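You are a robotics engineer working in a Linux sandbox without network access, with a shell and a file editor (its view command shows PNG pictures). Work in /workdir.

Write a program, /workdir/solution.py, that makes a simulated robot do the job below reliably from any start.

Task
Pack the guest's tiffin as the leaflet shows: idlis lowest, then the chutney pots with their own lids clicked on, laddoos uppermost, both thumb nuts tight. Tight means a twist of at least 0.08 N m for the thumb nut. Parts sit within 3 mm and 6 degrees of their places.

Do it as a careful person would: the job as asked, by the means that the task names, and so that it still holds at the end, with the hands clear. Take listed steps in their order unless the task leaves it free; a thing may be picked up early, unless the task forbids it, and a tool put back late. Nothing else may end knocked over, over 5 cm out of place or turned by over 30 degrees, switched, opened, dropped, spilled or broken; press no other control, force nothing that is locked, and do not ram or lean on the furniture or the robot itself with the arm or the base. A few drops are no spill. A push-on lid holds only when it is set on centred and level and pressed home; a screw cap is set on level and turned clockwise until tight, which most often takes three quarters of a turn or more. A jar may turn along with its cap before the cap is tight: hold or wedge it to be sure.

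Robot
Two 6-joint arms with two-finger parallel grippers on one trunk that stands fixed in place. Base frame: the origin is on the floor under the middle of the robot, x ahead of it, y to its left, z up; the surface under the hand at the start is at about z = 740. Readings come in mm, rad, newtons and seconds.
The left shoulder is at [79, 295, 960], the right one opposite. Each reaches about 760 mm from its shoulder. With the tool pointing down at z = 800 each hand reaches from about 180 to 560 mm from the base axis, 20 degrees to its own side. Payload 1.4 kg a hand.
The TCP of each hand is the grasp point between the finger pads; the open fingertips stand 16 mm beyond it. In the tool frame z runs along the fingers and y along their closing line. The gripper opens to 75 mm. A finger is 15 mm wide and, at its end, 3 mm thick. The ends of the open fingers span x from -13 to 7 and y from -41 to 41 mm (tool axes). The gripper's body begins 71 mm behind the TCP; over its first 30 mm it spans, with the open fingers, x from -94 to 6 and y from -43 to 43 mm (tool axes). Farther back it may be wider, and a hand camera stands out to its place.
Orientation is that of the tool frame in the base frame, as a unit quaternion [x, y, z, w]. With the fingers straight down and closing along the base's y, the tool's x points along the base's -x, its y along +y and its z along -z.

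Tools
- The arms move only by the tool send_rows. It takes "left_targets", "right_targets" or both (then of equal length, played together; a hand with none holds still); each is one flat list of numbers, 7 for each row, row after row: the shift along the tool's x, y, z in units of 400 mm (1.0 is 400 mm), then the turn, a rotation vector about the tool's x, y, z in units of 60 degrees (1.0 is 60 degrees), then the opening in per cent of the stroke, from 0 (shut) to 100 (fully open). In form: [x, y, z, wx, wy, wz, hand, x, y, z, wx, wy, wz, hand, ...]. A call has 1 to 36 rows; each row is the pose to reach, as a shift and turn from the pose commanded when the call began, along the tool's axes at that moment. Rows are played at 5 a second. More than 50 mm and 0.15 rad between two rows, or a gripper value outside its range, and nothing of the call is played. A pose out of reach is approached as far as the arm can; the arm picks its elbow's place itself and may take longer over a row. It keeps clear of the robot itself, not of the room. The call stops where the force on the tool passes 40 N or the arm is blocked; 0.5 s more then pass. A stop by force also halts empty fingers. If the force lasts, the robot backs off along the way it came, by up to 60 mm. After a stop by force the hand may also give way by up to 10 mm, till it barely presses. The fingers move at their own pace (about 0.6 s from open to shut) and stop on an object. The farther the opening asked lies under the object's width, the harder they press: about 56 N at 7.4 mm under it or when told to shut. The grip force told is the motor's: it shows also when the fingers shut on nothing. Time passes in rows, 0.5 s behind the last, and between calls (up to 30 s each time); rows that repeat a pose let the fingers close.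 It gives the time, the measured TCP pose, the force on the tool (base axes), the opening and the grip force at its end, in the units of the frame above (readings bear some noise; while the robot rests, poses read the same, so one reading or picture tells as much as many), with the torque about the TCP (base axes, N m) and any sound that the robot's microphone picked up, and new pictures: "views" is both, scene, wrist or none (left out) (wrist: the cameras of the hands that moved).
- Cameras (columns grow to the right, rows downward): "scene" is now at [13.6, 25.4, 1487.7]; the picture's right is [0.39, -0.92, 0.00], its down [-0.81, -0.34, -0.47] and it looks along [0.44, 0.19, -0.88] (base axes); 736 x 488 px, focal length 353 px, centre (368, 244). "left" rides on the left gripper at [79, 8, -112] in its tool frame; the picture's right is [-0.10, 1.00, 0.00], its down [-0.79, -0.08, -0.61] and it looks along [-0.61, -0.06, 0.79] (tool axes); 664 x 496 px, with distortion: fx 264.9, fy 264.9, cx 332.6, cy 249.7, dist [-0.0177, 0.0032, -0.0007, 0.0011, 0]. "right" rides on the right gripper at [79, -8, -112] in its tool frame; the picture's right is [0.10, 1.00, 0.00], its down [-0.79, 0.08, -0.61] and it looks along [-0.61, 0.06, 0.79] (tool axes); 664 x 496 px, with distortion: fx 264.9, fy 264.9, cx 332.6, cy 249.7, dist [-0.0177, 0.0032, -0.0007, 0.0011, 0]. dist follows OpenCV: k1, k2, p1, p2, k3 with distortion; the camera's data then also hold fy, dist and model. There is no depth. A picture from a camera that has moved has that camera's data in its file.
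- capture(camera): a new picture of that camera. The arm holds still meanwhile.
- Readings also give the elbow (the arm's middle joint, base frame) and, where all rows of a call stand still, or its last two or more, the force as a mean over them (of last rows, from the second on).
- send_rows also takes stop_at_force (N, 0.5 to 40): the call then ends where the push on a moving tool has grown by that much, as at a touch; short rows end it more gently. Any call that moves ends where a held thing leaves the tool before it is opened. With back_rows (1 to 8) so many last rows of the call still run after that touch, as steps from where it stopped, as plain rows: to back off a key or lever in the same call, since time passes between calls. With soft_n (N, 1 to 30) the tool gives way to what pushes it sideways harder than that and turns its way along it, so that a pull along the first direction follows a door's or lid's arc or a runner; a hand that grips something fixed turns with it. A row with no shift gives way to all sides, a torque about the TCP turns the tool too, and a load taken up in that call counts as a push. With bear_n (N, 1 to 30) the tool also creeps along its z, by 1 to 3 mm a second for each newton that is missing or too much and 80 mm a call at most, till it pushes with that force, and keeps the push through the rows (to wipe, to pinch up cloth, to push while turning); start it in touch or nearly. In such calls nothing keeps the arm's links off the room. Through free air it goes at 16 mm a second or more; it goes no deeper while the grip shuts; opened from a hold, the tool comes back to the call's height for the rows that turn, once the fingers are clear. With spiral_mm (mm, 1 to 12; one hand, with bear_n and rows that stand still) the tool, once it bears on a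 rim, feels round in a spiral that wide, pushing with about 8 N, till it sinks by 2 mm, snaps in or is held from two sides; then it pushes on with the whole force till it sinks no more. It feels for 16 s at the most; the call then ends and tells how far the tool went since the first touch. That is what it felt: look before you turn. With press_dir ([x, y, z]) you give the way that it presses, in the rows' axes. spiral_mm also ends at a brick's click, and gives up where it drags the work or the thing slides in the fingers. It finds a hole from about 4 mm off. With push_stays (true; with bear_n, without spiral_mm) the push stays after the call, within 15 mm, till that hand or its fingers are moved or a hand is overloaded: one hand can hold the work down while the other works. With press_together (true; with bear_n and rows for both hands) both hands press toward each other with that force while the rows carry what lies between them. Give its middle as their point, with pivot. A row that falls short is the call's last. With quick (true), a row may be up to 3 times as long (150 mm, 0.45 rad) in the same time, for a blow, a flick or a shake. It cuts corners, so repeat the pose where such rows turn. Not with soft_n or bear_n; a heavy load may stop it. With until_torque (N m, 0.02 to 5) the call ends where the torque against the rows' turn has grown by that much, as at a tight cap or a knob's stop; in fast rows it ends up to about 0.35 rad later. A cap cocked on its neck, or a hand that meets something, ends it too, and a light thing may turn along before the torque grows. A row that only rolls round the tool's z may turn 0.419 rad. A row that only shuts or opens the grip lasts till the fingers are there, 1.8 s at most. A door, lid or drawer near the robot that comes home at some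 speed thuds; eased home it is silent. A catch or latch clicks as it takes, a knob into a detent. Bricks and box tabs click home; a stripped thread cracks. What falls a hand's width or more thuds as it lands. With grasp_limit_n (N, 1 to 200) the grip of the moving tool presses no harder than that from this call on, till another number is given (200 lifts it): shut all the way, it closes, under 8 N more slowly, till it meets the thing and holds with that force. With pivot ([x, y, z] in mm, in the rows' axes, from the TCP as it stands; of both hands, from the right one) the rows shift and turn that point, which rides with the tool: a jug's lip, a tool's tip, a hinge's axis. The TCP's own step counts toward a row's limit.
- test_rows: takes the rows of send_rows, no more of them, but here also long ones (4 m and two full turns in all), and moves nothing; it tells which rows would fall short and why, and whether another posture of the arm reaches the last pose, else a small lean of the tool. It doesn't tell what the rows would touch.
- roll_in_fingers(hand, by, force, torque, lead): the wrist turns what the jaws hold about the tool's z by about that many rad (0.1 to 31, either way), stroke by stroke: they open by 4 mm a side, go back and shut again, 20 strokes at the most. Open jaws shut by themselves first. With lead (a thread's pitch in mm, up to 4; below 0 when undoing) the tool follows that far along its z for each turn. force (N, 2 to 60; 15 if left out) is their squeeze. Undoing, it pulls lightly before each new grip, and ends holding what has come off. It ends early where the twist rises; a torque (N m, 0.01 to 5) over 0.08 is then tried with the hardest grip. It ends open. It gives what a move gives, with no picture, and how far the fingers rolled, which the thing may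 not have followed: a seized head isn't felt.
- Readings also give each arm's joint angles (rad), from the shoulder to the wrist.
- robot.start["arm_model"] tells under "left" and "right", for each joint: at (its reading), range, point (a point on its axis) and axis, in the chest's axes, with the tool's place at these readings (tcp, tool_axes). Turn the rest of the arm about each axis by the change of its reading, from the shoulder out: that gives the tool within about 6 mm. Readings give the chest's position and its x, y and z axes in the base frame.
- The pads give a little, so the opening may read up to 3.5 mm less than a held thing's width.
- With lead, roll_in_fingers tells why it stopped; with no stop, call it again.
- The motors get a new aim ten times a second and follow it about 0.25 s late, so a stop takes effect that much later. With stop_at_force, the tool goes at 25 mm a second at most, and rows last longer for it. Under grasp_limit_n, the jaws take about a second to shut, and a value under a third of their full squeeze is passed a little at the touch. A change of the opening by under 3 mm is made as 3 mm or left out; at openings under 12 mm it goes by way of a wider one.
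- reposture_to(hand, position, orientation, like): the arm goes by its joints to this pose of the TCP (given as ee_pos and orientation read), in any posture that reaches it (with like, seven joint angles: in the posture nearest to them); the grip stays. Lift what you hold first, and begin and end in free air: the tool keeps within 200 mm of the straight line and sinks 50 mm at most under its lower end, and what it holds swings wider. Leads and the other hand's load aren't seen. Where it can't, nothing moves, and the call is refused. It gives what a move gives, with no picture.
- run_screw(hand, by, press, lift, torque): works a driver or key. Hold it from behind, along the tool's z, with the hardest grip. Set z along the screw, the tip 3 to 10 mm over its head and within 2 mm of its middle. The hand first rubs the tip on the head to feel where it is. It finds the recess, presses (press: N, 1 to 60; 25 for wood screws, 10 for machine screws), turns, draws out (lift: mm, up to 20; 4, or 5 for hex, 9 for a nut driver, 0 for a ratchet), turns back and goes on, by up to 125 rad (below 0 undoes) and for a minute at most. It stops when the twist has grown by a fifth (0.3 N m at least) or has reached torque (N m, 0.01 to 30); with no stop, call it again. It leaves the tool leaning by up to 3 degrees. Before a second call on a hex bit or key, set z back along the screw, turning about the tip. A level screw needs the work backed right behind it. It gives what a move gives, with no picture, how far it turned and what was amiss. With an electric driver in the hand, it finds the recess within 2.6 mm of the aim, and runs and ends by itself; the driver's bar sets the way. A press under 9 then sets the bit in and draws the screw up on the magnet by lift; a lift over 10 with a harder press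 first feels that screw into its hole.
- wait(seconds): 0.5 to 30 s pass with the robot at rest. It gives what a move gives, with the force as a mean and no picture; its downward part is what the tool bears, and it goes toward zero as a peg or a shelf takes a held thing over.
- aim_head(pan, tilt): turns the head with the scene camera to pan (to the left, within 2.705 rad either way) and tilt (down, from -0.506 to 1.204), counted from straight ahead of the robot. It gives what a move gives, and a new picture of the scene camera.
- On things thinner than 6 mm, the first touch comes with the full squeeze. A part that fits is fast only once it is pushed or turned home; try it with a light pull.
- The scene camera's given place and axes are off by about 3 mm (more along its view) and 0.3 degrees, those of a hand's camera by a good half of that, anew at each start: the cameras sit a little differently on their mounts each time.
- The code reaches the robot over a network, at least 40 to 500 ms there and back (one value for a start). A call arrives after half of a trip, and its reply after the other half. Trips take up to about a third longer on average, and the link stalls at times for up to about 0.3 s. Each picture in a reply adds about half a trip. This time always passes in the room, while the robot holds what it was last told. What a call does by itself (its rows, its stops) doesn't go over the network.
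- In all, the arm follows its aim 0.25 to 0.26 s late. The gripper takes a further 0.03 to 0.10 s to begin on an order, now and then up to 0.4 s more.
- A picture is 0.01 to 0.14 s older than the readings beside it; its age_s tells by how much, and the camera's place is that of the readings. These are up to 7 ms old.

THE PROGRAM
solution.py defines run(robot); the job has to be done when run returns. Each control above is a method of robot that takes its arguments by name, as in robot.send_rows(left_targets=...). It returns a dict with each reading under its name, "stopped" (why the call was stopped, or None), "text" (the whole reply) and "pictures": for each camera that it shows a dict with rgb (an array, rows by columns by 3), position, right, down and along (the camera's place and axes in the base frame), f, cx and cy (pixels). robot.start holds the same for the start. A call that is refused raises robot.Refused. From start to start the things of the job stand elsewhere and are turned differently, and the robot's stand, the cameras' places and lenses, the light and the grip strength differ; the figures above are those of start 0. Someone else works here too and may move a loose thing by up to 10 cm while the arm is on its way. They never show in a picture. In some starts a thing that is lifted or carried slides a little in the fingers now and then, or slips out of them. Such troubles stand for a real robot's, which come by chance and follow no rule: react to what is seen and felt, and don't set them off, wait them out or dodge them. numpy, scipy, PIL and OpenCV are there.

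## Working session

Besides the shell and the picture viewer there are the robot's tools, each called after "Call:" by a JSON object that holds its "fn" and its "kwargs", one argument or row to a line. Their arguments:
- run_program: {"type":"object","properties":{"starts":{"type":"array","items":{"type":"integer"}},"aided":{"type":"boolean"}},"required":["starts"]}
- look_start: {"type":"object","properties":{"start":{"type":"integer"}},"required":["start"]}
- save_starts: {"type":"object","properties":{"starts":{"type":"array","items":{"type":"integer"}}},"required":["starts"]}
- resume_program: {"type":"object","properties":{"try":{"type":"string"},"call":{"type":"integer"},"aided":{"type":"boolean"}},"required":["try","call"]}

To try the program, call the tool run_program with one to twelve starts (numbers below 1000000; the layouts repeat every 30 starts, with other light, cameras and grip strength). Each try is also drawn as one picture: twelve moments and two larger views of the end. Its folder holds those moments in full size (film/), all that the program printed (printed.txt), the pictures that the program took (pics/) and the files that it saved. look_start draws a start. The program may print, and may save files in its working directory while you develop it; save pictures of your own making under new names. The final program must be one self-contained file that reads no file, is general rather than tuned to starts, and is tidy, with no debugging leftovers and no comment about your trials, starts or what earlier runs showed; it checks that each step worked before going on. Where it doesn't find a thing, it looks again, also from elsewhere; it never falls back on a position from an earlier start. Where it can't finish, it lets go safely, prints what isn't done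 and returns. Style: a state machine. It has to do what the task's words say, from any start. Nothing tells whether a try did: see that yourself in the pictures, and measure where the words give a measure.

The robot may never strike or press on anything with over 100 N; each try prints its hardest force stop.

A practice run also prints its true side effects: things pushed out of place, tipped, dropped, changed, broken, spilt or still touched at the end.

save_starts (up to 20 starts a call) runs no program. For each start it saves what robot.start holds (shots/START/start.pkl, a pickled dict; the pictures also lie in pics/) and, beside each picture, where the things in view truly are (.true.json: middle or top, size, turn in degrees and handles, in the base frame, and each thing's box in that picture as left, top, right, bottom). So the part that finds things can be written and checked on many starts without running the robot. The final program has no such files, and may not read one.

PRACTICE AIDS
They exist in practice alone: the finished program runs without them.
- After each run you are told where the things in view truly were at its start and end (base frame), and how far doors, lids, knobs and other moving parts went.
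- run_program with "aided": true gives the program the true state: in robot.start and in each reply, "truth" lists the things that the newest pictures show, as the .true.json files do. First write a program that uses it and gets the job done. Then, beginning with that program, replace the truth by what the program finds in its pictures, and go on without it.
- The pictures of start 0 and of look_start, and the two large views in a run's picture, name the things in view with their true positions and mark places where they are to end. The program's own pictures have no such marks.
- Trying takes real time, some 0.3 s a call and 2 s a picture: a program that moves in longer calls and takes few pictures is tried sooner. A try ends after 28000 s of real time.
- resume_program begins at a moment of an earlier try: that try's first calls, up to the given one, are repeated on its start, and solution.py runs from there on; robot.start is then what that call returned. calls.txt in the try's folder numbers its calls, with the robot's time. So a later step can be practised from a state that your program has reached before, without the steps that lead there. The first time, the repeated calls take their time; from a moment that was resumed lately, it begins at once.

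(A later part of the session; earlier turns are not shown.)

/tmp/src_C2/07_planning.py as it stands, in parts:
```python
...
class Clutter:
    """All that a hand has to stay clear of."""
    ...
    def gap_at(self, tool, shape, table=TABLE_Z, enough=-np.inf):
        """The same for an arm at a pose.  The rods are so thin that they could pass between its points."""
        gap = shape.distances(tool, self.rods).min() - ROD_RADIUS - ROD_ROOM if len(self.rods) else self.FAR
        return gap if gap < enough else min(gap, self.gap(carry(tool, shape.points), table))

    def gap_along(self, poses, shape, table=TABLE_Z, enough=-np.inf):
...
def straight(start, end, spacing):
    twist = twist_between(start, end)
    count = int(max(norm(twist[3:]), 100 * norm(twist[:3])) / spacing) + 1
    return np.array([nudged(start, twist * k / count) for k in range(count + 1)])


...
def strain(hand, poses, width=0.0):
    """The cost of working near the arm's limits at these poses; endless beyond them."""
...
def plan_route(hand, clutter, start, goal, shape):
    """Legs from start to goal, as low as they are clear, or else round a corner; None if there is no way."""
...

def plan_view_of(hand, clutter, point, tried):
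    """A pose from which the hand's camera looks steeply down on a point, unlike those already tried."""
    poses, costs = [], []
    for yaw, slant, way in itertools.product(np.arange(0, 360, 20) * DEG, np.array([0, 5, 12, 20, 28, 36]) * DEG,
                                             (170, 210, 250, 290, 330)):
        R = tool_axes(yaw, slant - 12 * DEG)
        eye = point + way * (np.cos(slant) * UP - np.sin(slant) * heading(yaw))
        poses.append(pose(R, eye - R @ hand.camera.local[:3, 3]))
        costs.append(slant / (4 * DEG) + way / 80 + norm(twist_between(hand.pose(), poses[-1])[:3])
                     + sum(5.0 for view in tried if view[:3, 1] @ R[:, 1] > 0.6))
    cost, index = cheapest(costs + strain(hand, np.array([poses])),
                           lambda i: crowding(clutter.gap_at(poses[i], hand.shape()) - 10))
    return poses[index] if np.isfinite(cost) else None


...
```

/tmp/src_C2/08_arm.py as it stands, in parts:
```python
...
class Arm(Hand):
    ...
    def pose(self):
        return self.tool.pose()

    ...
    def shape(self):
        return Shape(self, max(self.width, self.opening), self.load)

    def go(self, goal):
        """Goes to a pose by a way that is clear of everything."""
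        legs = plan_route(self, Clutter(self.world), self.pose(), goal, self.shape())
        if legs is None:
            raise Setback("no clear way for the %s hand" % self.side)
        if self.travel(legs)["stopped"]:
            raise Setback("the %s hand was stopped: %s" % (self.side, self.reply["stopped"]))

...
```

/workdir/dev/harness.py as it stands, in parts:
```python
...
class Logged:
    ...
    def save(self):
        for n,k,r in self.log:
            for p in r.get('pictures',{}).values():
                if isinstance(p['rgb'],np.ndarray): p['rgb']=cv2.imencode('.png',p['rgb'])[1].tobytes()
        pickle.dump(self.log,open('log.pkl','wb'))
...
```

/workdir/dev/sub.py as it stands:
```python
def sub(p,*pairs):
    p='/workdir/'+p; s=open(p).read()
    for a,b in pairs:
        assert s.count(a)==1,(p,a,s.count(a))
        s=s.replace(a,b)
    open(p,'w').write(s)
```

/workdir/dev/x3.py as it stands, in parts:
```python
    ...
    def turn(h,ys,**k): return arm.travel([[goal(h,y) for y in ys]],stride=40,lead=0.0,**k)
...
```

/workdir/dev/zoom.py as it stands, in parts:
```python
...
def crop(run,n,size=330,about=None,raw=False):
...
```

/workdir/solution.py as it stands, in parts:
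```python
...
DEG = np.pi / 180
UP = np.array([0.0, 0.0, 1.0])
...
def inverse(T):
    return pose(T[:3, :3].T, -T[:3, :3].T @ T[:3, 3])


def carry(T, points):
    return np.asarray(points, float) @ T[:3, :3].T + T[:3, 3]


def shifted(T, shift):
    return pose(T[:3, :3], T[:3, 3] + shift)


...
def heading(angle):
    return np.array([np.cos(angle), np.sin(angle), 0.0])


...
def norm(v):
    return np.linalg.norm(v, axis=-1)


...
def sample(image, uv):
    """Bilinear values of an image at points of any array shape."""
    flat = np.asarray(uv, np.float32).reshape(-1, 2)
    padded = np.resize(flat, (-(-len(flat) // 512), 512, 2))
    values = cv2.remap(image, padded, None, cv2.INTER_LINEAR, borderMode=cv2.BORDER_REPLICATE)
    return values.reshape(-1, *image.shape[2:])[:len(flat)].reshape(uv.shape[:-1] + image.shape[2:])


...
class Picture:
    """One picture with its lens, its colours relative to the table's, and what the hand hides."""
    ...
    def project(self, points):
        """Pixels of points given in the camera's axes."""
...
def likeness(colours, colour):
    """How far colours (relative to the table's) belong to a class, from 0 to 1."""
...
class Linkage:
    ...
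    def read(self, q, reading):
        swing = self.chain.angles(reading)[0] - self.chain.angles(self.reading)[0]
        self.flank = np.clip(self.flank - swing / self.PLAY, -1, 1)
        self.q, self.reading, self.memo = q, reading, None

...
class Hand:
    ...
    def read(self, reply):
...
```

```bash
cd /workdir; export OMP_NUM_THREADS=1; grep -c "no clear way" runs/0[23]*/printed.txt runs/0[23]*/out.txt | grep -v ":0"; cat > /tmp/e.py <<'EOF'
import sys; sys.path.insert(0,'dev')
from sub import sub
sub('src/07_planning.py',
('''def plan_view_of(''','''def plan_escape(hand, clutter, start, goal, shape):
    """The same for a hand that has to draw away from something before it can turn."""
    least, ways = min(clutter.gap_at(start, shape) - 1, 3.0), []
    for rise, way, angle in itertools.product((15, 45, 75), (60, 120), range(0, 360, 45)):
        top = shifted(start, rise * UP)
        aside = shifted(top, way * heading(angle * DEG))
        legs = [straight(start, top, 12.0), straight(top, aside, 12.0)]
        if np.isfinite(strain(hand, np.array([[top], [aside]]), shape.width)):
            ways.append((clutter.gap_along(np.concatenate(legs), shape, enough=least), legs))
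    ways = [(gap + clutter.gap_at(shifted(legs[1][-1], 80 * UP), shape), legs) for gap, legs in ways if gap > least]
    for _, legs in sorted(ways, key=lambda way: -way[0])[:4]:
        if onward := plan_route(hand, clutter, legs[1][-1], goal, shape):
            return legs + onward


def plan_view_of('''))
sub('src/08_arm.py',
('''        legs = plan_route(self, Clutter(self.world), self.pose(), goal, self.shape())
''','''        task = (self, Clutter(self.world), self.pose(), goal, self.shape())
        legs = plan_route(*task) or plan_escape(*task)
'''))
EOF
python /tmp/e.py; cat src/*.py > solution.py; python dev/flakes.py; cd dev; (timeout 150 python smoke.py 3 2>&1 | head -12 | cut -c1-1200 > /tmp/s1.txt & timeout 150 python smoke.py 27 2>&1 | head -12 | cut -c1-1200 > /tmp/s2.txt; wait); cat /tmp/s1.txt /tmp/s2.txt
```

```text
runs/025_start7/out.txt:1
runs/028_start16/out.txt:2
runs/028_start25/out.txt:2
runs/030_start100/out.txt:1
runs/030_start102/out.txt:1
runs/030_start97/out.txt:1
runs/030_start98/out.txt:1
undefined []
unused ['_']
long lines 0 total 2737
added red pot lid
set_aside frame 23; set_aside frame 59; put_in frame 103; put_in tin 157; In place: tin (0.9 mm off)
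put_in idli 227; In place: idli (1.8 mm off)
set_aside idli 286; put_in idli 330; In place: idli (1.8 mm off), idli (1.8 mm off)
put_in idli 388; In place: idli (1.8 mm off), idli (1.8 mm off), idli (1.9 mm off)
put_in tin 446; In place: tin (1.6 mm off)
put_in green pot 518; In place: green pot (0.1 mm off)
put_in red pot 569; In place: green pot (0.1 mm off), red pot (0.5 mm off)
put_in green pot lid 637; In place: red pot (0.5 mm off), closed green pot (0.1 mm off)
put_in red pot lid 698; In place: closed green pot (0.1 mm off), closed red pot (0.8 mm off)
Setback: neither hand can take the tin
recover tin 735; search tin 742; 
set_aside frame 22; set_aside frame 65; put_in frame 120; put_in tin 168; In place: tin (0.8 mm off)
put_in idli 238; In place: idli (1.7 mm off)
set_aside idli 296; put_in idli 332; In place: idli (1.7 mm off), idli (2.0 mm off)
put_in idli 395; In place: idli (1.7 mm off), idli (2.0 mm off), idli (1.7 mm off)
put_in tin 454; In place: tin (1.6 mm off)
put_in green pot 527; In place: green pot (0.2 mm off)
put_in red pot 583; In place: green pot (0.2 mm off), red pot (0.2 mm off)
put_in green pot lid 650; In place: red pot (0.2 mm off), closed green pot (0.4 mm off)
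put_in red pot lid 716; In place: closed green pot (0.4 mm off), closed red pot (0.6 mm off)
set_aside tin 781; put_in tin 815; In place: tin (1.4 mm off)
put_in laddoo 883; In place: laddoo (1.0 mm off)
put_in laddoo 931; In place: laddoo (1.0 mm off), laddoo (0.4 mm off)
```

```bash
cd /workdir; for r in 030_start100 030_start102 030_start97 030_start98; do echo $r; grep -B5 -A2 "no clear way" runs/$r/out.txt | cut -c1-150; done; cat src/*.py > solution.py; md5sum solution.py; rm -rf /tmp/src_C2; cp -r src /tmp/src_C2; python -c "import solution"
```

```text
030_start100
   RESULT red pot [ -0.6 -24.6   3.7] yaw 0.0 tilt 0.0 off [-0.6 -1.6  0.1]
#510 == choose step 9 red pot lid
   plan right red pot lid [316.4  87.  740.2] yaw -0.9 tilt 0.1 pitch 24 to [343.2 -59.1 810.6] yaw 88.2 tilt 0.1 1.6s
#510 == fetch step 9 red pot lid
    #511 fingers 54.0 -> 54.0  F 0.0
Setback: no clear way for the right hand
#511 == recover step 9 red pot lid
    #512 fingers 54.0 -> 54.0  F 0.1
030_start102
    settle 0.9 -> 0.9 (0)
    settle 1.7 -> 1.4 (5)
    #668 fingers 0.0 -> 20.7  F 44.8
  #671 look 1 lid 0.86/0.89 [615.5 530.4 745.6] yaw 13.9 tilt 1.4 | truth [612. 528. 757.] yaw 16 tilt 2 z [742.0, 772.0] inhand [ 1.  -0.7  1.4 -0.3 
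#671 == set_aside step 15 lid
Setback: no clear way for the left hand
#671 == recover step 15 lid
  #673 look 1 lid 0.77/0.89 [611.7 529.3 776.5] yaw 14.1 tilt 2.6 | truth [609. 527. 788.] yaw 16 tilt 3 z [772.0, 804.0] inhand [-0.2 -0.2  0.  -0.2 
030_start97
    settle 4.0 -> 1.7 (1)
    settle 1.0 -> 1.0 (0)
    #730 fingers 0.0 -> 20.9  F 49.7
  #733 look 1 lid 0.89/0.89 [625.5 564.6 743.1] yaw 79.1 tilt 0.9 | truth [622. 560. 756.] yaw -102 tilt 2 z [741.0, 771.0] inhand [-1.  -0.7 -1.1 -1.
#733 == set_aside step 15 lid
Setback: no clear way for the left hand
#733 == recover step 15 lid
  #735 look 1 lid 0.88/0.90 [620.6 563.1 772.4] yaw 79.4 tilt 1.9 | truth [617. 558. 785.] yaw -102 tilt 3 z [769.0, 802.0] inhand [-0.1  0.2 -0.1  0.
030_start98
    settle 2.8 -> 1.0 (1)
    settle 1.9 -> 0.3 (1)
    #849 fingers 0.0 -> 13.0  F 49.7
  #852 look 4 handle 1.00/0.54 [267.3 123.7 748. ] yaw 175.3 tilt 1.8 | truth [267. 123. 768.] yaw -5 tilt 2 z [746.0, 790.0] inhand [-0.5  0.4  0.1  
#852 == put_in step 16 handle
Setback: no clear way for the right hand
#852 == recover step 16 handle
  #854 look 4 handle 1.00/0.54 [267.4 123.3 782. ] yaw 175.3 tilt 2.0 | truth [267. 122. 802.] yaw -5 tilt 2 z [779.0, 824.0] inhand [ 0.1  0.2 -0.1  
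012da2ad35df0fd5eec587cacb7e8eab  solution.py
```

```bash
cd /workdir; export OMP_NUM_THREADS=1; cat > /tmp/e.py <<'EOF'
import sys; sys.path.insert(0,'dev')
from sub import sub
s=open('src/07_planning.py').read()
old=s[s.index('def plan_escape('):s.index('def plan_view_of(')]
sub('src/07_planning.py',(old,'''def plan_escape(hand, clutter, start, goal, shape):
    """The same for a hand that has to draw away from something before it can turn."""
    least, ways = min(clutter.gap_at(start, shape) - 1, 3.0), []
    for rise, way, angle in itertools.product((15, 45, 75), (60, 120), range(0, 360, 45)):
        up = straight(start, shifted(start, rise * UP), 12.0)
        away = straight(up[-1], shifted(up[-1], way * heading(angle * DEG)), 12.0)
        if np.isfinite(strain(hand, away[:, None], shape.width)) and clutter.gap_along(up, shape) > least:
            if (gap := clutter.gap_along(away, shape, enough=6.0)) > 6.0:
                ways.append((gap + clutter.gap_at(shifted(away[-1], 80 * UP), shape), up, away))
    for _, up, away in sorted(ways, key=lambda way: -way[0])[:4]:
        if onward := plan_route(hand, clutter, away[-1], goal, shape):
            return [up, away, *onward]


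'''))
EOF
python /tmp/e.py; cat src/*.py > solution.py; python dev/flakes.py; cd dev; timeout 100 python smoke.py 3 2>&1 | head -3 | cut -c1-1200; cd ..; cat src/*.py > solution.py; md5sum solution.py; rm -rf /tmp/src_C2; cp -r src /tmp/src_C2; python -c "import solution"; grep -c "DEV\|Logged" solution.py
```

```text
undefined []
unused ['_']
long lines 0 total 2736
added red pot lid
set_aside frame 23; set_aside frame 59; put_in frame 103; put_in tin 157; In place: tin (0.9 mm off)
put_in idli 227; In place: idli (1.8 mm off)
13ceef0c34dc7bf99186c066e89ed2ce  solution.py
0
```

Call:
{"fn": "run_program", "kwargs": {
  "starts": [207,1010,212,213,214,215],
  "aided": false
}}

```text
start 207: the program ran to its end; ended at 2756 s after 1272 calls; force stops 0; side effects: none; picture: runs/037_start207/film.png
truly, at the start (base frame, mm): tiffin frame middle [505.0, 156.0, 823.0], turned 64.0 degrees; tiffin tin middle [255.0, 373.0, 763.0], turned -27.0 degrees; tiffin tin middle [365.0, 583.0, 763.0], turned -90.0 degrees; tiffin tin middle [455.0, 352.0, 763.0], turned -70.0 degrees; tiffin lid middle [594.0, 557.0, 752.0], turned -120.0 degrees; tiffin handle middle [235.0, 129.0, 761.0], turned 116.0 degrees; small idli middle [557.0, -34.0, 754.0], turned -101.0 degrees; small idli middle [542.0, -113.0, 754.0], turned -101.0 degrees; small idli middle [527.0, -191.0, 754.0], turned -101.0 degrees; laddoo middle [486.0, -2.0, 759.0], turned -101.0 degrees; laddoo middle [474.0, -66.0, 759.0], turned -101.0 degrees; laddoo middle [461.0, -130.0, 759.0], turned -101.0 degrees; laddoo middle [449.0, -194.0, 759.0], turned -101.0 degrees; green chutney pot middle [198.0, 16.0, 754.0], turned -60.0 degrees; red chutney pot middle [267.0, -162.0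, 754.0], turned 30.0 degrees; thumb nut middle [290.0, -249.0, 746.0], turned -43.0 degrees
truly, at the end (base frame, mm): tiffin frame middle [338.0, -28.0, 823.0], turned 64.0 degrees; tiffin tin middle [337.0, -28.0, 848.0], turned 63.0 degrees; tiffin tin middle [337.0, -28.0, 808.0], turned 63.0 degrees; tiffin tin middle [338.0, -28.0, 768.0], turned -117.0 degrees; tiffin lid middle [338.0, -28.0, 877.0], turned 63.0 degrees; tiffin handle middle [337.0, -29.0, 911.0], turned 64.0 degrees; thumb nut middle [309.0, -85.0, 901.0], turned -37.0 degrees; thumb nut middle [366.0, 29.0, 901.0], turned -145.0 degrees
In place: tin (1.2 mm off)
In place: idli (0.6 mm off)
In place: idli (0.1 mm off), idli (1.8 mm off)
In place: idli (0.3 mm off), idli (1.6 mm off), idli (0.6 mm off)
In place: tin (1.1 mm off)
In place: green pot (0.8 mm off)
In place: green pot (0.8 mm off), red pot (0.8 mm off)
In place: red pot (0.4 mm off), closed green pot (0.4 mm off)
In place: closed green pot (0.1 mm off), closed red pot (0.7 mm off)
In place: tin (1.5 mm off)
In place: laddoo (1.6 mm off)
In place: laddoo (1.5 mm off), laddoo (1.3 mm off)
In place: laddoo (1.3 mm off), laddoo (1.3 mm off), laddoo (1.2 mm off)
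In place: laddoo (1.5 mm off), laddoo (1.2 mm off), laddoo (0.9 mm off), laddoo (0.5 mm off)
In place: lid (0.5 mm off)
In place: handle (0.9 mm off)
In place: thumb nut (1.0 mm off)
In place: thumb nut (1.5 mm off)
Tight: thumb nut, after 6.0 turns
Tight: thumb nut, after 6.1 turns
Tight: thumb nut, after 6.1 turns

start 1010: the program ran to its end; ended at 2118 s after 957 calls; force stops 0; side effects: none; picture: runs/037_start1010/film.png
truly, at the start (base frame, mm): tiffin frame middle [474.0, 155.0, 823.0], turned -90.0 degrees; tiffin tin middle [305.0, 311.0, 763.0], turned -95.0 degrees; tiffin tin middle [439.0, 479.0, 763.0], turned 6.0 degrees; tiffin tin middle [561.0, 335.0, 763.0], turned -5.0 degrees; tiffin lid middle [768.0, 407.0, 752.0], turned 177.0 degrees; tiffin handle middle [324.0, 107.0, 761.0], turned -176.0 degrees; small idli middle [567.0, -104.0, 754.0], turned -96.0 degrees; small idli middle [559.0, -184.0, 754.0], turned -96.0 degrees; small idli middle [551.0, -263.0, 754.0], turned -96.0 degrees; laddoo middle [494.0, -78.0, 759.0], turned -96.0 degrees; laddoo middle [487.0, -143.0, 759.0], turned -96.0 degrees; laddoo middle [480.0, -208.0, 759.0], turned -96.0 degrees; laddoo middle [473.0, -272.0, 759.0], turned -96.0 degrees; green chutney pot middle [301.0, -80.0, 754.0], turned -17.0 degrees; red chutney pot middle [318.0, -275.0, 754.0], turned -153.0 degrees; thumb nut middle [377.0, 194.0, 746.0], turned -95.0 degrees
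truly, at the end (base frame, mm): tiffin frame middle [336.0, -31.0, 823.0], turned -105.0 degrees; tiffin tin middle [335.0, -31.0, 848.0], turned 74.0 degrees; tiffin tin middle [335.0, -32.0, 768.0], turned -106.0 degrees; tiffin tin middle [335.0, -32.0, 808.0], turned -106.0 degrees; tiffin lid middle [335.0, -31.0, 877.0], turned 75.0 degrees; tiffin handle middle [336.0, -31.0, 911.0], turned -106.0 degrees; thumb nut middle [352.0, 31.0, 901.0], turned -49.0 degrees; thumb nut middle [319.0, -93.0, 901.0], turned 89.0 degrees
In place: tin (0.5 mm off)
In place: idli (1.6 mm off)
In place: idli (1.5 mm off), idli (0.8 mm off)
In place: idli (1.4 mm off), idli (0.5 mm off), idli (1.0 mm off)
In place: tin (0.7 mm off)
Setback: the green pot has moved
In place: green pot (0.4 mm off)
In place: green pot (0.2 mm off), red pot (1.1 mm off)
In place: red pot (1.1 mm off), closed green pot (0.5 mm off)
In place: closed green pot (0.9 mm off), closed red pot (1.3 mm off)
In place: tin (1.0 mm off)
In place: laddoo (1.1 mm off)
In place: laddoo (0.6 mm off), laddoo (0.2 mm off)
In place: laddoo (0.7 mm off), laddoo (0.1 mm off), laddoo (0.5 mm off)
In place: laddoo (0.8 mm off), laddoo (0.4 mm off), laddoo (0.7 mm off), laddoo (2.2 mm off)
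In place: lid (0.8 mm off)
In place: handle (0.5 mm off)
In place: thumb nut (1.4 mm off)
In place: thumb nut (1.3 mm off)
Tight: thumb nut, after 6.1 turns
Tight: thumb nut, after 6.1 turns
Tight: thumb nut, after 6.1 turns

start 212: the program ran to its end; ended at 2757 s after 1122 calls; force stops 0; side effects: none; picture: runs/037_start212/film.png
truly, at the start (base frame, mm): tiffin frame middle [467.0, 232.0, 823.0], turned 118.0 degrees; tiffin tin middle [248.0, 378.0, 763.0], turned 107.0 degrees; tiffin tin middle [271.0, 571.0, 763.0], turned 0.0 degrees; tiffin tin middle [395.0, 415.0, 763.0], turned -90.0 degrees; tiffin lid middle [543.0, 606.0, 752.0], turned -101.0 degrees; tiffin handle middle [254.0, 119.0, 761.0], turned 1.0 degrees; small idli middle [462.0, 25.0, 754.0], turned -90.0 degrees; small idli middle [462.0, -55.0, 754.0], turned -90.0 degrees; small idli middle [462.0, -135.0, 754.0], turned -90.0 degrees; laddoo middle [386.0, 43.0, 759.0], turned -90.0 degrees; laddoo middle [386.0, -22.0, 759.0], turned -90.0 degrees; laddoo middle [386.0, -87.0, 759.0], turned -90.0 degrees; laddoo middle [386.0, -152.0, 759.0], turned -90.0 degrees; green chutney pot middle [243.0, 181.0, 754.0], turned -143.0 degrees; red chutney pot middle [214.0, -203.0, 754.0], turned 78.0 degrees; thumb nut middle [212.0, 23.0, 746.0], turned -98.0 degrees
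truly, at the end (base frame, mm): tiffin frame middle [377.0, 167.0, 823.0], turned -53.0 degrees; tiffin tin middle [377.0, 168.0, 848.0], turned -52.0 degrees; tiffin tin middle [377.0, 168.0, 808.0], turned 128.0 degrees; tiffin tin middle [377.0, 168.0, 768.0], turned -52.0 degrees; tiffin lid middle [376.0, 168.0, 877.0], turned 128.0 degrees; tiffin handle middle [375.0, 168.0, 911.0], turned -53.0 degrees; thumb nut middle [338.0, 218.0, 901.0], turned -71.0 degrees; thumb nut middle [415.0, 117.0, 901.0], turned -138.0 degrees
In place: tin (1.2 mm off)
In place: idli (0.7 mm off)
In place: idli (0.4 mm off), idli (0.4 mm off)
Setback: the idli does not sit right
In place: idli (0.3 mm off), idli (0.6 mm off)
Setback: the idli does not sit right
In place: idli (0.2 mm off), idli (0.8 mm off)
In place: idli (0.4 mm off), idli (0.9 mm off), idli (0.3 mm off)
In place: tin (0.6 mm off)
In place: green pot (1.1 mm off)
In place: green pot (1.3 mm off), red pot (1.2 mm off)
In place: red pot (1.1 mm off), closed green pot (1.3 mm off)
In place: closed green pot (1.3 mm off), closed red pot (0.9 mm off)
In place: tin (1.3 mm off)
In place: laddoo (1.4 mm off)
In place: laddoo (1.6 mm off), laddoo (1.5 mm off)
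In place: laddoo (1.7 mm off), laddoo (1.7 mm off), laddoo (0.8 mm off)
In place: laddoo (2.0 mm off), laddoo (1.4 mm off), laddoo (1.2 mm off), laddoo (1.1 mm off)
In place: lid (0.6 mm off)
In place: handle (1.6 mm off)
In place: thumb nut (2.0 mm off)
In place: thumb nut (1.8 mm off)
Tight: thumb nut, after 6.0 turns
Tight: thumb nut, after 6.1 turns
Tight: thumb nut, after 6.1 turns

start 213: the program ran to its end; ended at 2373 s after 1154 calls; force stops 0; side effects: none; picture: runs/037_start213/film.png
truly, at the start (base frame, mm): tiffin frame middle [435.0, 156.0, 823.0], turned -81.0 degrees; tiffin tin middle [345.0, 352.0, 763.0], turned -79.0 degrees; tiffin tin middle [306.0, 572.0, 763.0], turned 40.0 degrees; tiffin tin middle [518.0, 402.0, 763.0], turned 0.0 degrees; tiffin lid middle [619.0, 566.0, 752.0], turned 96.0 degrees; tiffin handle middle [269.0, 218.0, 761.0], turned -2.0 degrees; small idli middle [550.0, -59.0, 754.0], turned -100.0 degrees; small idli middle [536.0, -137.0, 754.0], turned -100.0 degrees; small idli middle [521.0, -216.0, 754.0], turned -100.0 degrees; laddoo middle [478.0, -27.0, 759.0], turned -100.0 degrees; laddoo middle [467.0, -91.0, 759.0], turned -100.0 degrees; laddoo middle [455.0, -155.0, 759.0], turned -100.0 degrees; laddoo middle [443.0, -219.0, 759.0], turned -100.0 degrees; green chutney pot middle [262.0, -243.0, 754.0], turned 68.0 degrees; red chutney pot middle [302.0, -160.0, 754.0], turned 97.0 degrees; thumb nut middle [279.0, -25.0, 746.0], turned 30.0 degrees
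truly, at the end (base frame, mm): tiffin frame middle [339.0, -1.0, 823.0], turned -113.0 degrees; tiffin tin middle [339.0, -1.0, 808.0], turned -113.0 degrees; tiffin tin middle [339.0, -1.0, 848.0], turned -113.0 degrees; tiffin tin middle [338.0, -1.0, 768.0], turned -113.0 degrees; tiffin lid middle [339.0, -1.0, 877.0], turned 67.0 degrees; tiffin handle middle [339.0, -1.0, 911.0], turned -112.0 degrees; thumb nut middle [364.0, 58.0, 901.0], turned -134.0 degrees; thumb nut middle [314.0, -60.0, 901.0], turned -83.0 degrees
In place: tin (1.2 mm off)
In place: idli (1.4 mm off)
In place: idli (1.9 mm off), idli (1.7 mm off)
In place: idli (1.5 mm off), idli (1.7 mm off), idli (0.4 mm off)
In place: tin (0.2 mm off)
In place: green pot (0.6 mm off)
In place: green pot (0.3 mm off), red pot (1.8 mm off)
In place: red pot (1.7 mm off), closed green pot (0.7 mm off)
Setback: the red pot does not sit right
In place: closed green pot (0.5 mm off)
In place: closed green pot (0.6 mm off), closed red pot (0.8 mm off)
In place: tin (0.4 mm off)
In place: laddoo (2.0 mm off)
In place: laddoo (1.9 mm off), laddoo (1.2 mm off)
In place: laddoo (1.7 mm off), laddoo (1.2 mm off), laddoo (0.6 mm off)
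In place: laddoo (1.8 mm off), laddoo (1.1 mm off), laddoo (0.5 mm off), laddoo (1.2 mm off)
In place: lid (0.6 mm off)
In place: handle (0.7 mm off)
In place: thumb nut (1.0 mm off)
In place: thumb nut (1.0 mm off)
Tight: thumb nut, after 6.1 turns
Tight: thumb nut, after 6.1 turns
Tight: thumb nut, after 6.4 turns

start 214: the program ran to its end; ended at 2478 s after 1083 calls; force stops 0; side effects: none; picture: runs/037_start214/film.png
truly, at the start (base frame, mm): tiffin frame middle [458.0, 129.0, 823.0], turned 93.0 degrees; tiffin tin middle [311.0, 310.0, 763.0], turned -86.0 degrees; tiffin tin middle [327.0, 516.0, 763.0], turned 71.0 degrees; tiffin tin middle [531.0, 315.0, 763.0], turned -94.0 degrees; tiffin lid middle [620.0, 476.0, 752.0], turned -179.0 degrees; tiffin handle middle [305.0, 140.0, 761.0], turned -90.0 degrees; small idli middle [567.0, -67.0, 754.0], turned -91.0 degrees; small idli middle [565.0, -147.0, 754.0], turned -91.0 degrees; small idli middle [563.0, -227.0, 754.0], turned -91.0 degrees; laddoo middle [492.0, -47.0, 759.0], turned -91.0 degrees; laddoo middle [490.0, -112.0, 759.0], turned -91.0 degrees; laddoo middle [488.0, -177.0, 759.0], turned -91.0 degrees; laddoo middle [487.0, -242.0, 759.0], turned -91.0 degrees; green chutney pot middle [382.0, -228.0, 754.0], turned -130.0 degrees; red chutney pot middle [302.0, -12.0, 754.0], turned 98.0 degrees; thumb nut middle [363.0, 135.0, 746.0], turned -112.0 degrees
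truly, at the end (base frame, mm): tiffin frame middle [341.0, -83.0, 823.0], turned 101.0 degrees; tiffin tin middle [341.0, -82.0, 768.0], turned 101.0 degrees; tiffin tin middle [341.0, -83.0, 808.0], turned -79.0 degrees; tiffin tin middle [341.0, -83.0, 848.0], turned 101.0 degrees; tiffin lid middle [340.0, -84.0, 877.0], turned 101.0 degrees; tiffin handle middle [340.0, -82.0, 911.0], turned -79.0 degrees; thumb nut middle [329.0, -20.0, 901.0], turned -60.0 degrees; thumb nut middle [353.0, -145.0, 901.0], turned 19.0 degrees
In place: tin (0.9 mm off)
In place: idli (1.6 mm off)
Setback: the idli does not sit right
In place: idli (1.4 mm off)
In place: idli (1.3 mm off), idli (1.5 mm off)
Setback: the idli does not sit right
In place: idli (1.3 mm off), idli (0.4 mm off)
In place: idli (1.9 mm off), idli (0.7 mm off), idli (1.1 mm off)
In place: tin (0.6 mm off)
Setback: the green pot does not sit right
In place: green pot (1.9 mm off)
In place: green pot (2.0 mm off), red pot (1.2 mm off)
In place: red pot (1.1 mm off), closed green pot (1.7 mm off)
In place: closed green pot (1.7 mm off), closed red pot (1.4 mm off)
In place: tin (0.9 mm off)
In place: laddoo (1.5 mm off)
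In place: laddoo (1.6 mm off), laddoo (1.1 mm off)
In place: laddoo (1.6 mm off), laddoo (1.1 mm off), laddoo (0.5 mm off)
In place: laddoo (1.4 mm off), laddoo (1.2 mm off), laddoo (0.5 mm off), laddoo (0.8 mm off)
In place: lid (1.2 mm off)
In place: handle (0.8 mm off)
In place: thumb nut (1.1 mm off)
In place: thumb nut (0.6 mm off)
Tight: thumb nut, after 6.1 turns
Tight: thumb nut, after 6.0 turns
Tight: thumb nut, after 6.1 turns

start 215: the program ran to its end; ended at 2517 s after 1172 calls; force stops 0; side effects: none; picture: runs/037_start215/film.png
truly, at the start (base frame, mm): tiffin frame middle [468.0, 86.0, 823.0], turned 98.0 degrees; tiffin tin middle [253.0, 259.0, 763.0], turned -109.0 degrees; tiffin tin middle [381.0, 566.0, 763.0], turned -148.0 degrees; tiffin tin middle [504.0, 273.0, 763.0], turned -134.0 degrees; tiffin lid middle [580.0, 494.0, 752.0], turned -16.0 degrees; tiffin handle middle [269.0, 102.0, 761.0], turned 18.0 degrees; small idli middle [532.0, -109.0, 754.0], turned -83.0 degrees; small idli middle [542.0, -188.0, 754.0], turned -83.0 degrees; small idli middle [551.0, -268.0, 754.0], turned -83.0 degrees; laddoo middle [455.0, -99.0, 759.0], turned -83.0 degrees; laddoo middle [462.0, -164.0, 759.0], turned -83.0 degrees; laddoo middle [470.0, -229.0, 759.0], turned -83.0 degrees; laddoo middle [477.0, -293.0, 759.0], turned -83.0 degrees; green chutney pot middle [344.0, -271.0, 754.0], turned -98.0 degrees; red chutney pot middle [247.0, 24.0, 754.0], turned 83.0 degrees; thumb nut middle [220.0, -104.0, 746.0], turned -109.0 degrees
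truly, at the end (base frame, mm): tiffin frame middle [378.0, 20.0, 823.0], turned 57.0 degrees; tiffin tin middle [379.0, 21.0, 848.0], turned 57.0 degrees; tiffin tin middle [378.0, 20.0, 768.0], turned 57.0 degrees; tiffin tin middle [378.0, 20.0, 808.0], turned 57.0 degrees; tiffin lid middle [379.0, 21.0, 877.0], turned 57.0 degrees; tiffin handle middle [379.0, 20.0, 911.0], turned 57.0 degrees; thumb nut middle [413.0, 74.0, 901.0], turned 78.0 degrees; thumb nut middle [343.0, -33.0, 901.0], turned 154.0 degrees
In place: tin (1.6 mm off)
In place: idli (1.6 mm off)
In place: idli (1.6 mm off), idli (1.8 mm off)
Setback: the idli does not sit right
In place: idli (1.5 mm off), idli (1.2 mm off)
In place: idli (1.9 mm off), idli (0.7 mm off), idli (1.1 mm off)
In place: tin (0.6 mm off)
In place: green pot (1.3 mm off)
In place: green pot (1.3 mm off), red pot (1.7 mm off)
In place: red pot (1.1 mm off), closed green pot (1.3 mm off)
Setback: the red pot lid has moved
In place: closed green pot (1.7 mm off), closed red pot (1.2 mm off)
In place: tin (1.0 mm off)
In place: laddoo (1.8 mm off)
In place: laddoo (1.6 mm off), laddoo (1.6 mm off)
In place: laddoo (1.7 mm off), laddoo (1.5 mm off), laddoo (1.9 mm off)
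In place: laddoo (1.7 mm off), laddoo (1.7 mm off), laddoo (2.2 mm off), laddoo (0.4 mm off)
In place: lid (1.2 mm off)
In place: handle (1.1 mm off)
In place: thumb nut (1.4 mm off)
In place: thumb nut (3.6 mm off)
Tight: thumb nut, after 6.1 turns
Tight: thumb nut, after 6.0 turns
Tight: thumb nut, after 6.2 turns
```

```bash
cd /workdir; export OMP_NUM_THREADS=1; cat > dev/layers.py <<'EOF'
# for each run: the last close look into each tin, and the end view
import sys, json, glob
import numpy as np, cv2
from PIL import Image, ImageDraw
sys.path.insert(0,'/workdir')
from solution import *
def load(p):
    d = json.load(open(p[:-4]+'.json')); d['rgb']=np.array(Image.open(p).convert('RGB')); return d
runs=[a.split(':') for a in sys.argv[2:]]
W=250; M=Image.new('RGB',(W*len(runs),W*4))
for c,(run,x,y) in enumerate(runs):
    at=np.array([float(x),float(y)]); rows=[]; white={}
    for p in sorted(glob.glob(run+'/pics/*_left.png')+glob.glob(run+'/pics/*_right.png'),key=lambda p:int(p.split('/')[-1].split('_')[0])):
        j=json.load(open(p[:-4]+'.json')); side=p.split('_')[-1]; n=int(p.split('/')[-1].split('_')[0])
        if side not in white and n>0: white[side]=Picture(load(p)).white
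        pos=np.array(j['position'])
        if n>40 and norm(pos[:2]-at)<0.45*(pos[2]-800) and pos[2]<1180 and -j['along'][2]>0.55: rows.append((n,p,side))
    cand=[]
    for n,p,side in rows:
        pic=Picture(load(p),white[side]); sc=[]; crops=[]
        for z,cols in ((765,['white']),(835,['green','red']),(855,['orange'])):
            g=np.dstack(np.meshgrid(np.linspace(-85,85,W),np.linspace(-85,85,W)))
            uv=pic.project(carry(inverse(pic.given),np.dstack([g+at,np.full((W,W),z)])))
            col=sample(pic.colours,uv); inside=norm(g)<58
            if cols==['white']: s=((likeness(col,'white')>0.5)&(col.mean(2)>100))[inside].mean()
            else: s=min((likeness(col,k)>0.5)[inside].mean() for k in cols)
            sc.append(s); crops.append(sample(pic.rgb,uv))
        cand.append((n,sc,crops))
    first=lambda k,t: min([n for n,s,_ in cand if s[k]>t])
    orange=max(s[2] for n,s,_ in cand); 
    pick2=[q for q in cand if q[1][2]>0.85*orange][-1]
    pots=[q for q in cand if q[0]<first(2,0.04)]; m=max(q[1][1] for q in pots); pick1=[q for q in pots if q[1][1]>0.7*m][-1]
    idl=[q for q in cand if q[0]<pick1[0]-150]; m=max(q[1][0] for q in idl); pick0=[q for q in idl if q[1][0]>0.8*m][-1]
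    for r,q in enumerate((pick0,pick1,pick2)):
        im=Image.fromarray(np.clip(q[2][r]*1.25,0,255).astype(np.uint8)); ImageDraw.Draw(im).text((3,3),'%s #%d'%(run.split('start')[1],q[0])); M.paste(im,(c*W,r*W))
    f=Image.open(run+'/film.png').convert('RGB'); M.paste(f.crop((100,640,480,1000)).resize((W,W)),(c*W,3*W))
M.save(sys.argv[1])
EOF
time python dev/layers.py /tmp/l.png runs/037_start207:338:-28 runs/037_start1010:336:-31 runs/037_start212:377:167 runs/037_start213:339:-1 runs/037_start214:341:-83 runs/037_start215:378:20
```

```text
Traceback (most recent call last):
  File "/workdir/dev/layers.py", line 32, in <module>
    pots=[q for q in cand if q[0]<first(2,0.04)]; m=max(q[1][1] for q in pots); pick1=[q for q in pots if q[1][1]>0.7*m][-1]
                                                    ~~~^^^^^^^^^^^^^^^^^^^^^^^
ValueError: max() iterable argument is empty

real	0m16.429s
user	0m10.289s
sys	0m0.557s
```

View /tmp/l.png

```text
The path /tmp/l.png does not exist. Please provide a valid path.
```

```bash
cd /workdir; export OMP_NUM_THREADS=1; sed -i 's/pots=\[q for q in cand if q\[0\]<first(2,0.04)\]/pots=[q for q in cand if q[0]<pick2[0]]/' dev/layers.py; time python dev/layers.py /tmp/l.png runs/037_start207:338:-28 runs/037_start1010:336:-31 runs/037_start212:377:167 runs/037_start213:339:-1 runs/037_start214:341:-83 runs/037_start215:378:20
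```

```text
real	0m42.769s
user	0m30.840s
sys	0m0.563s
```

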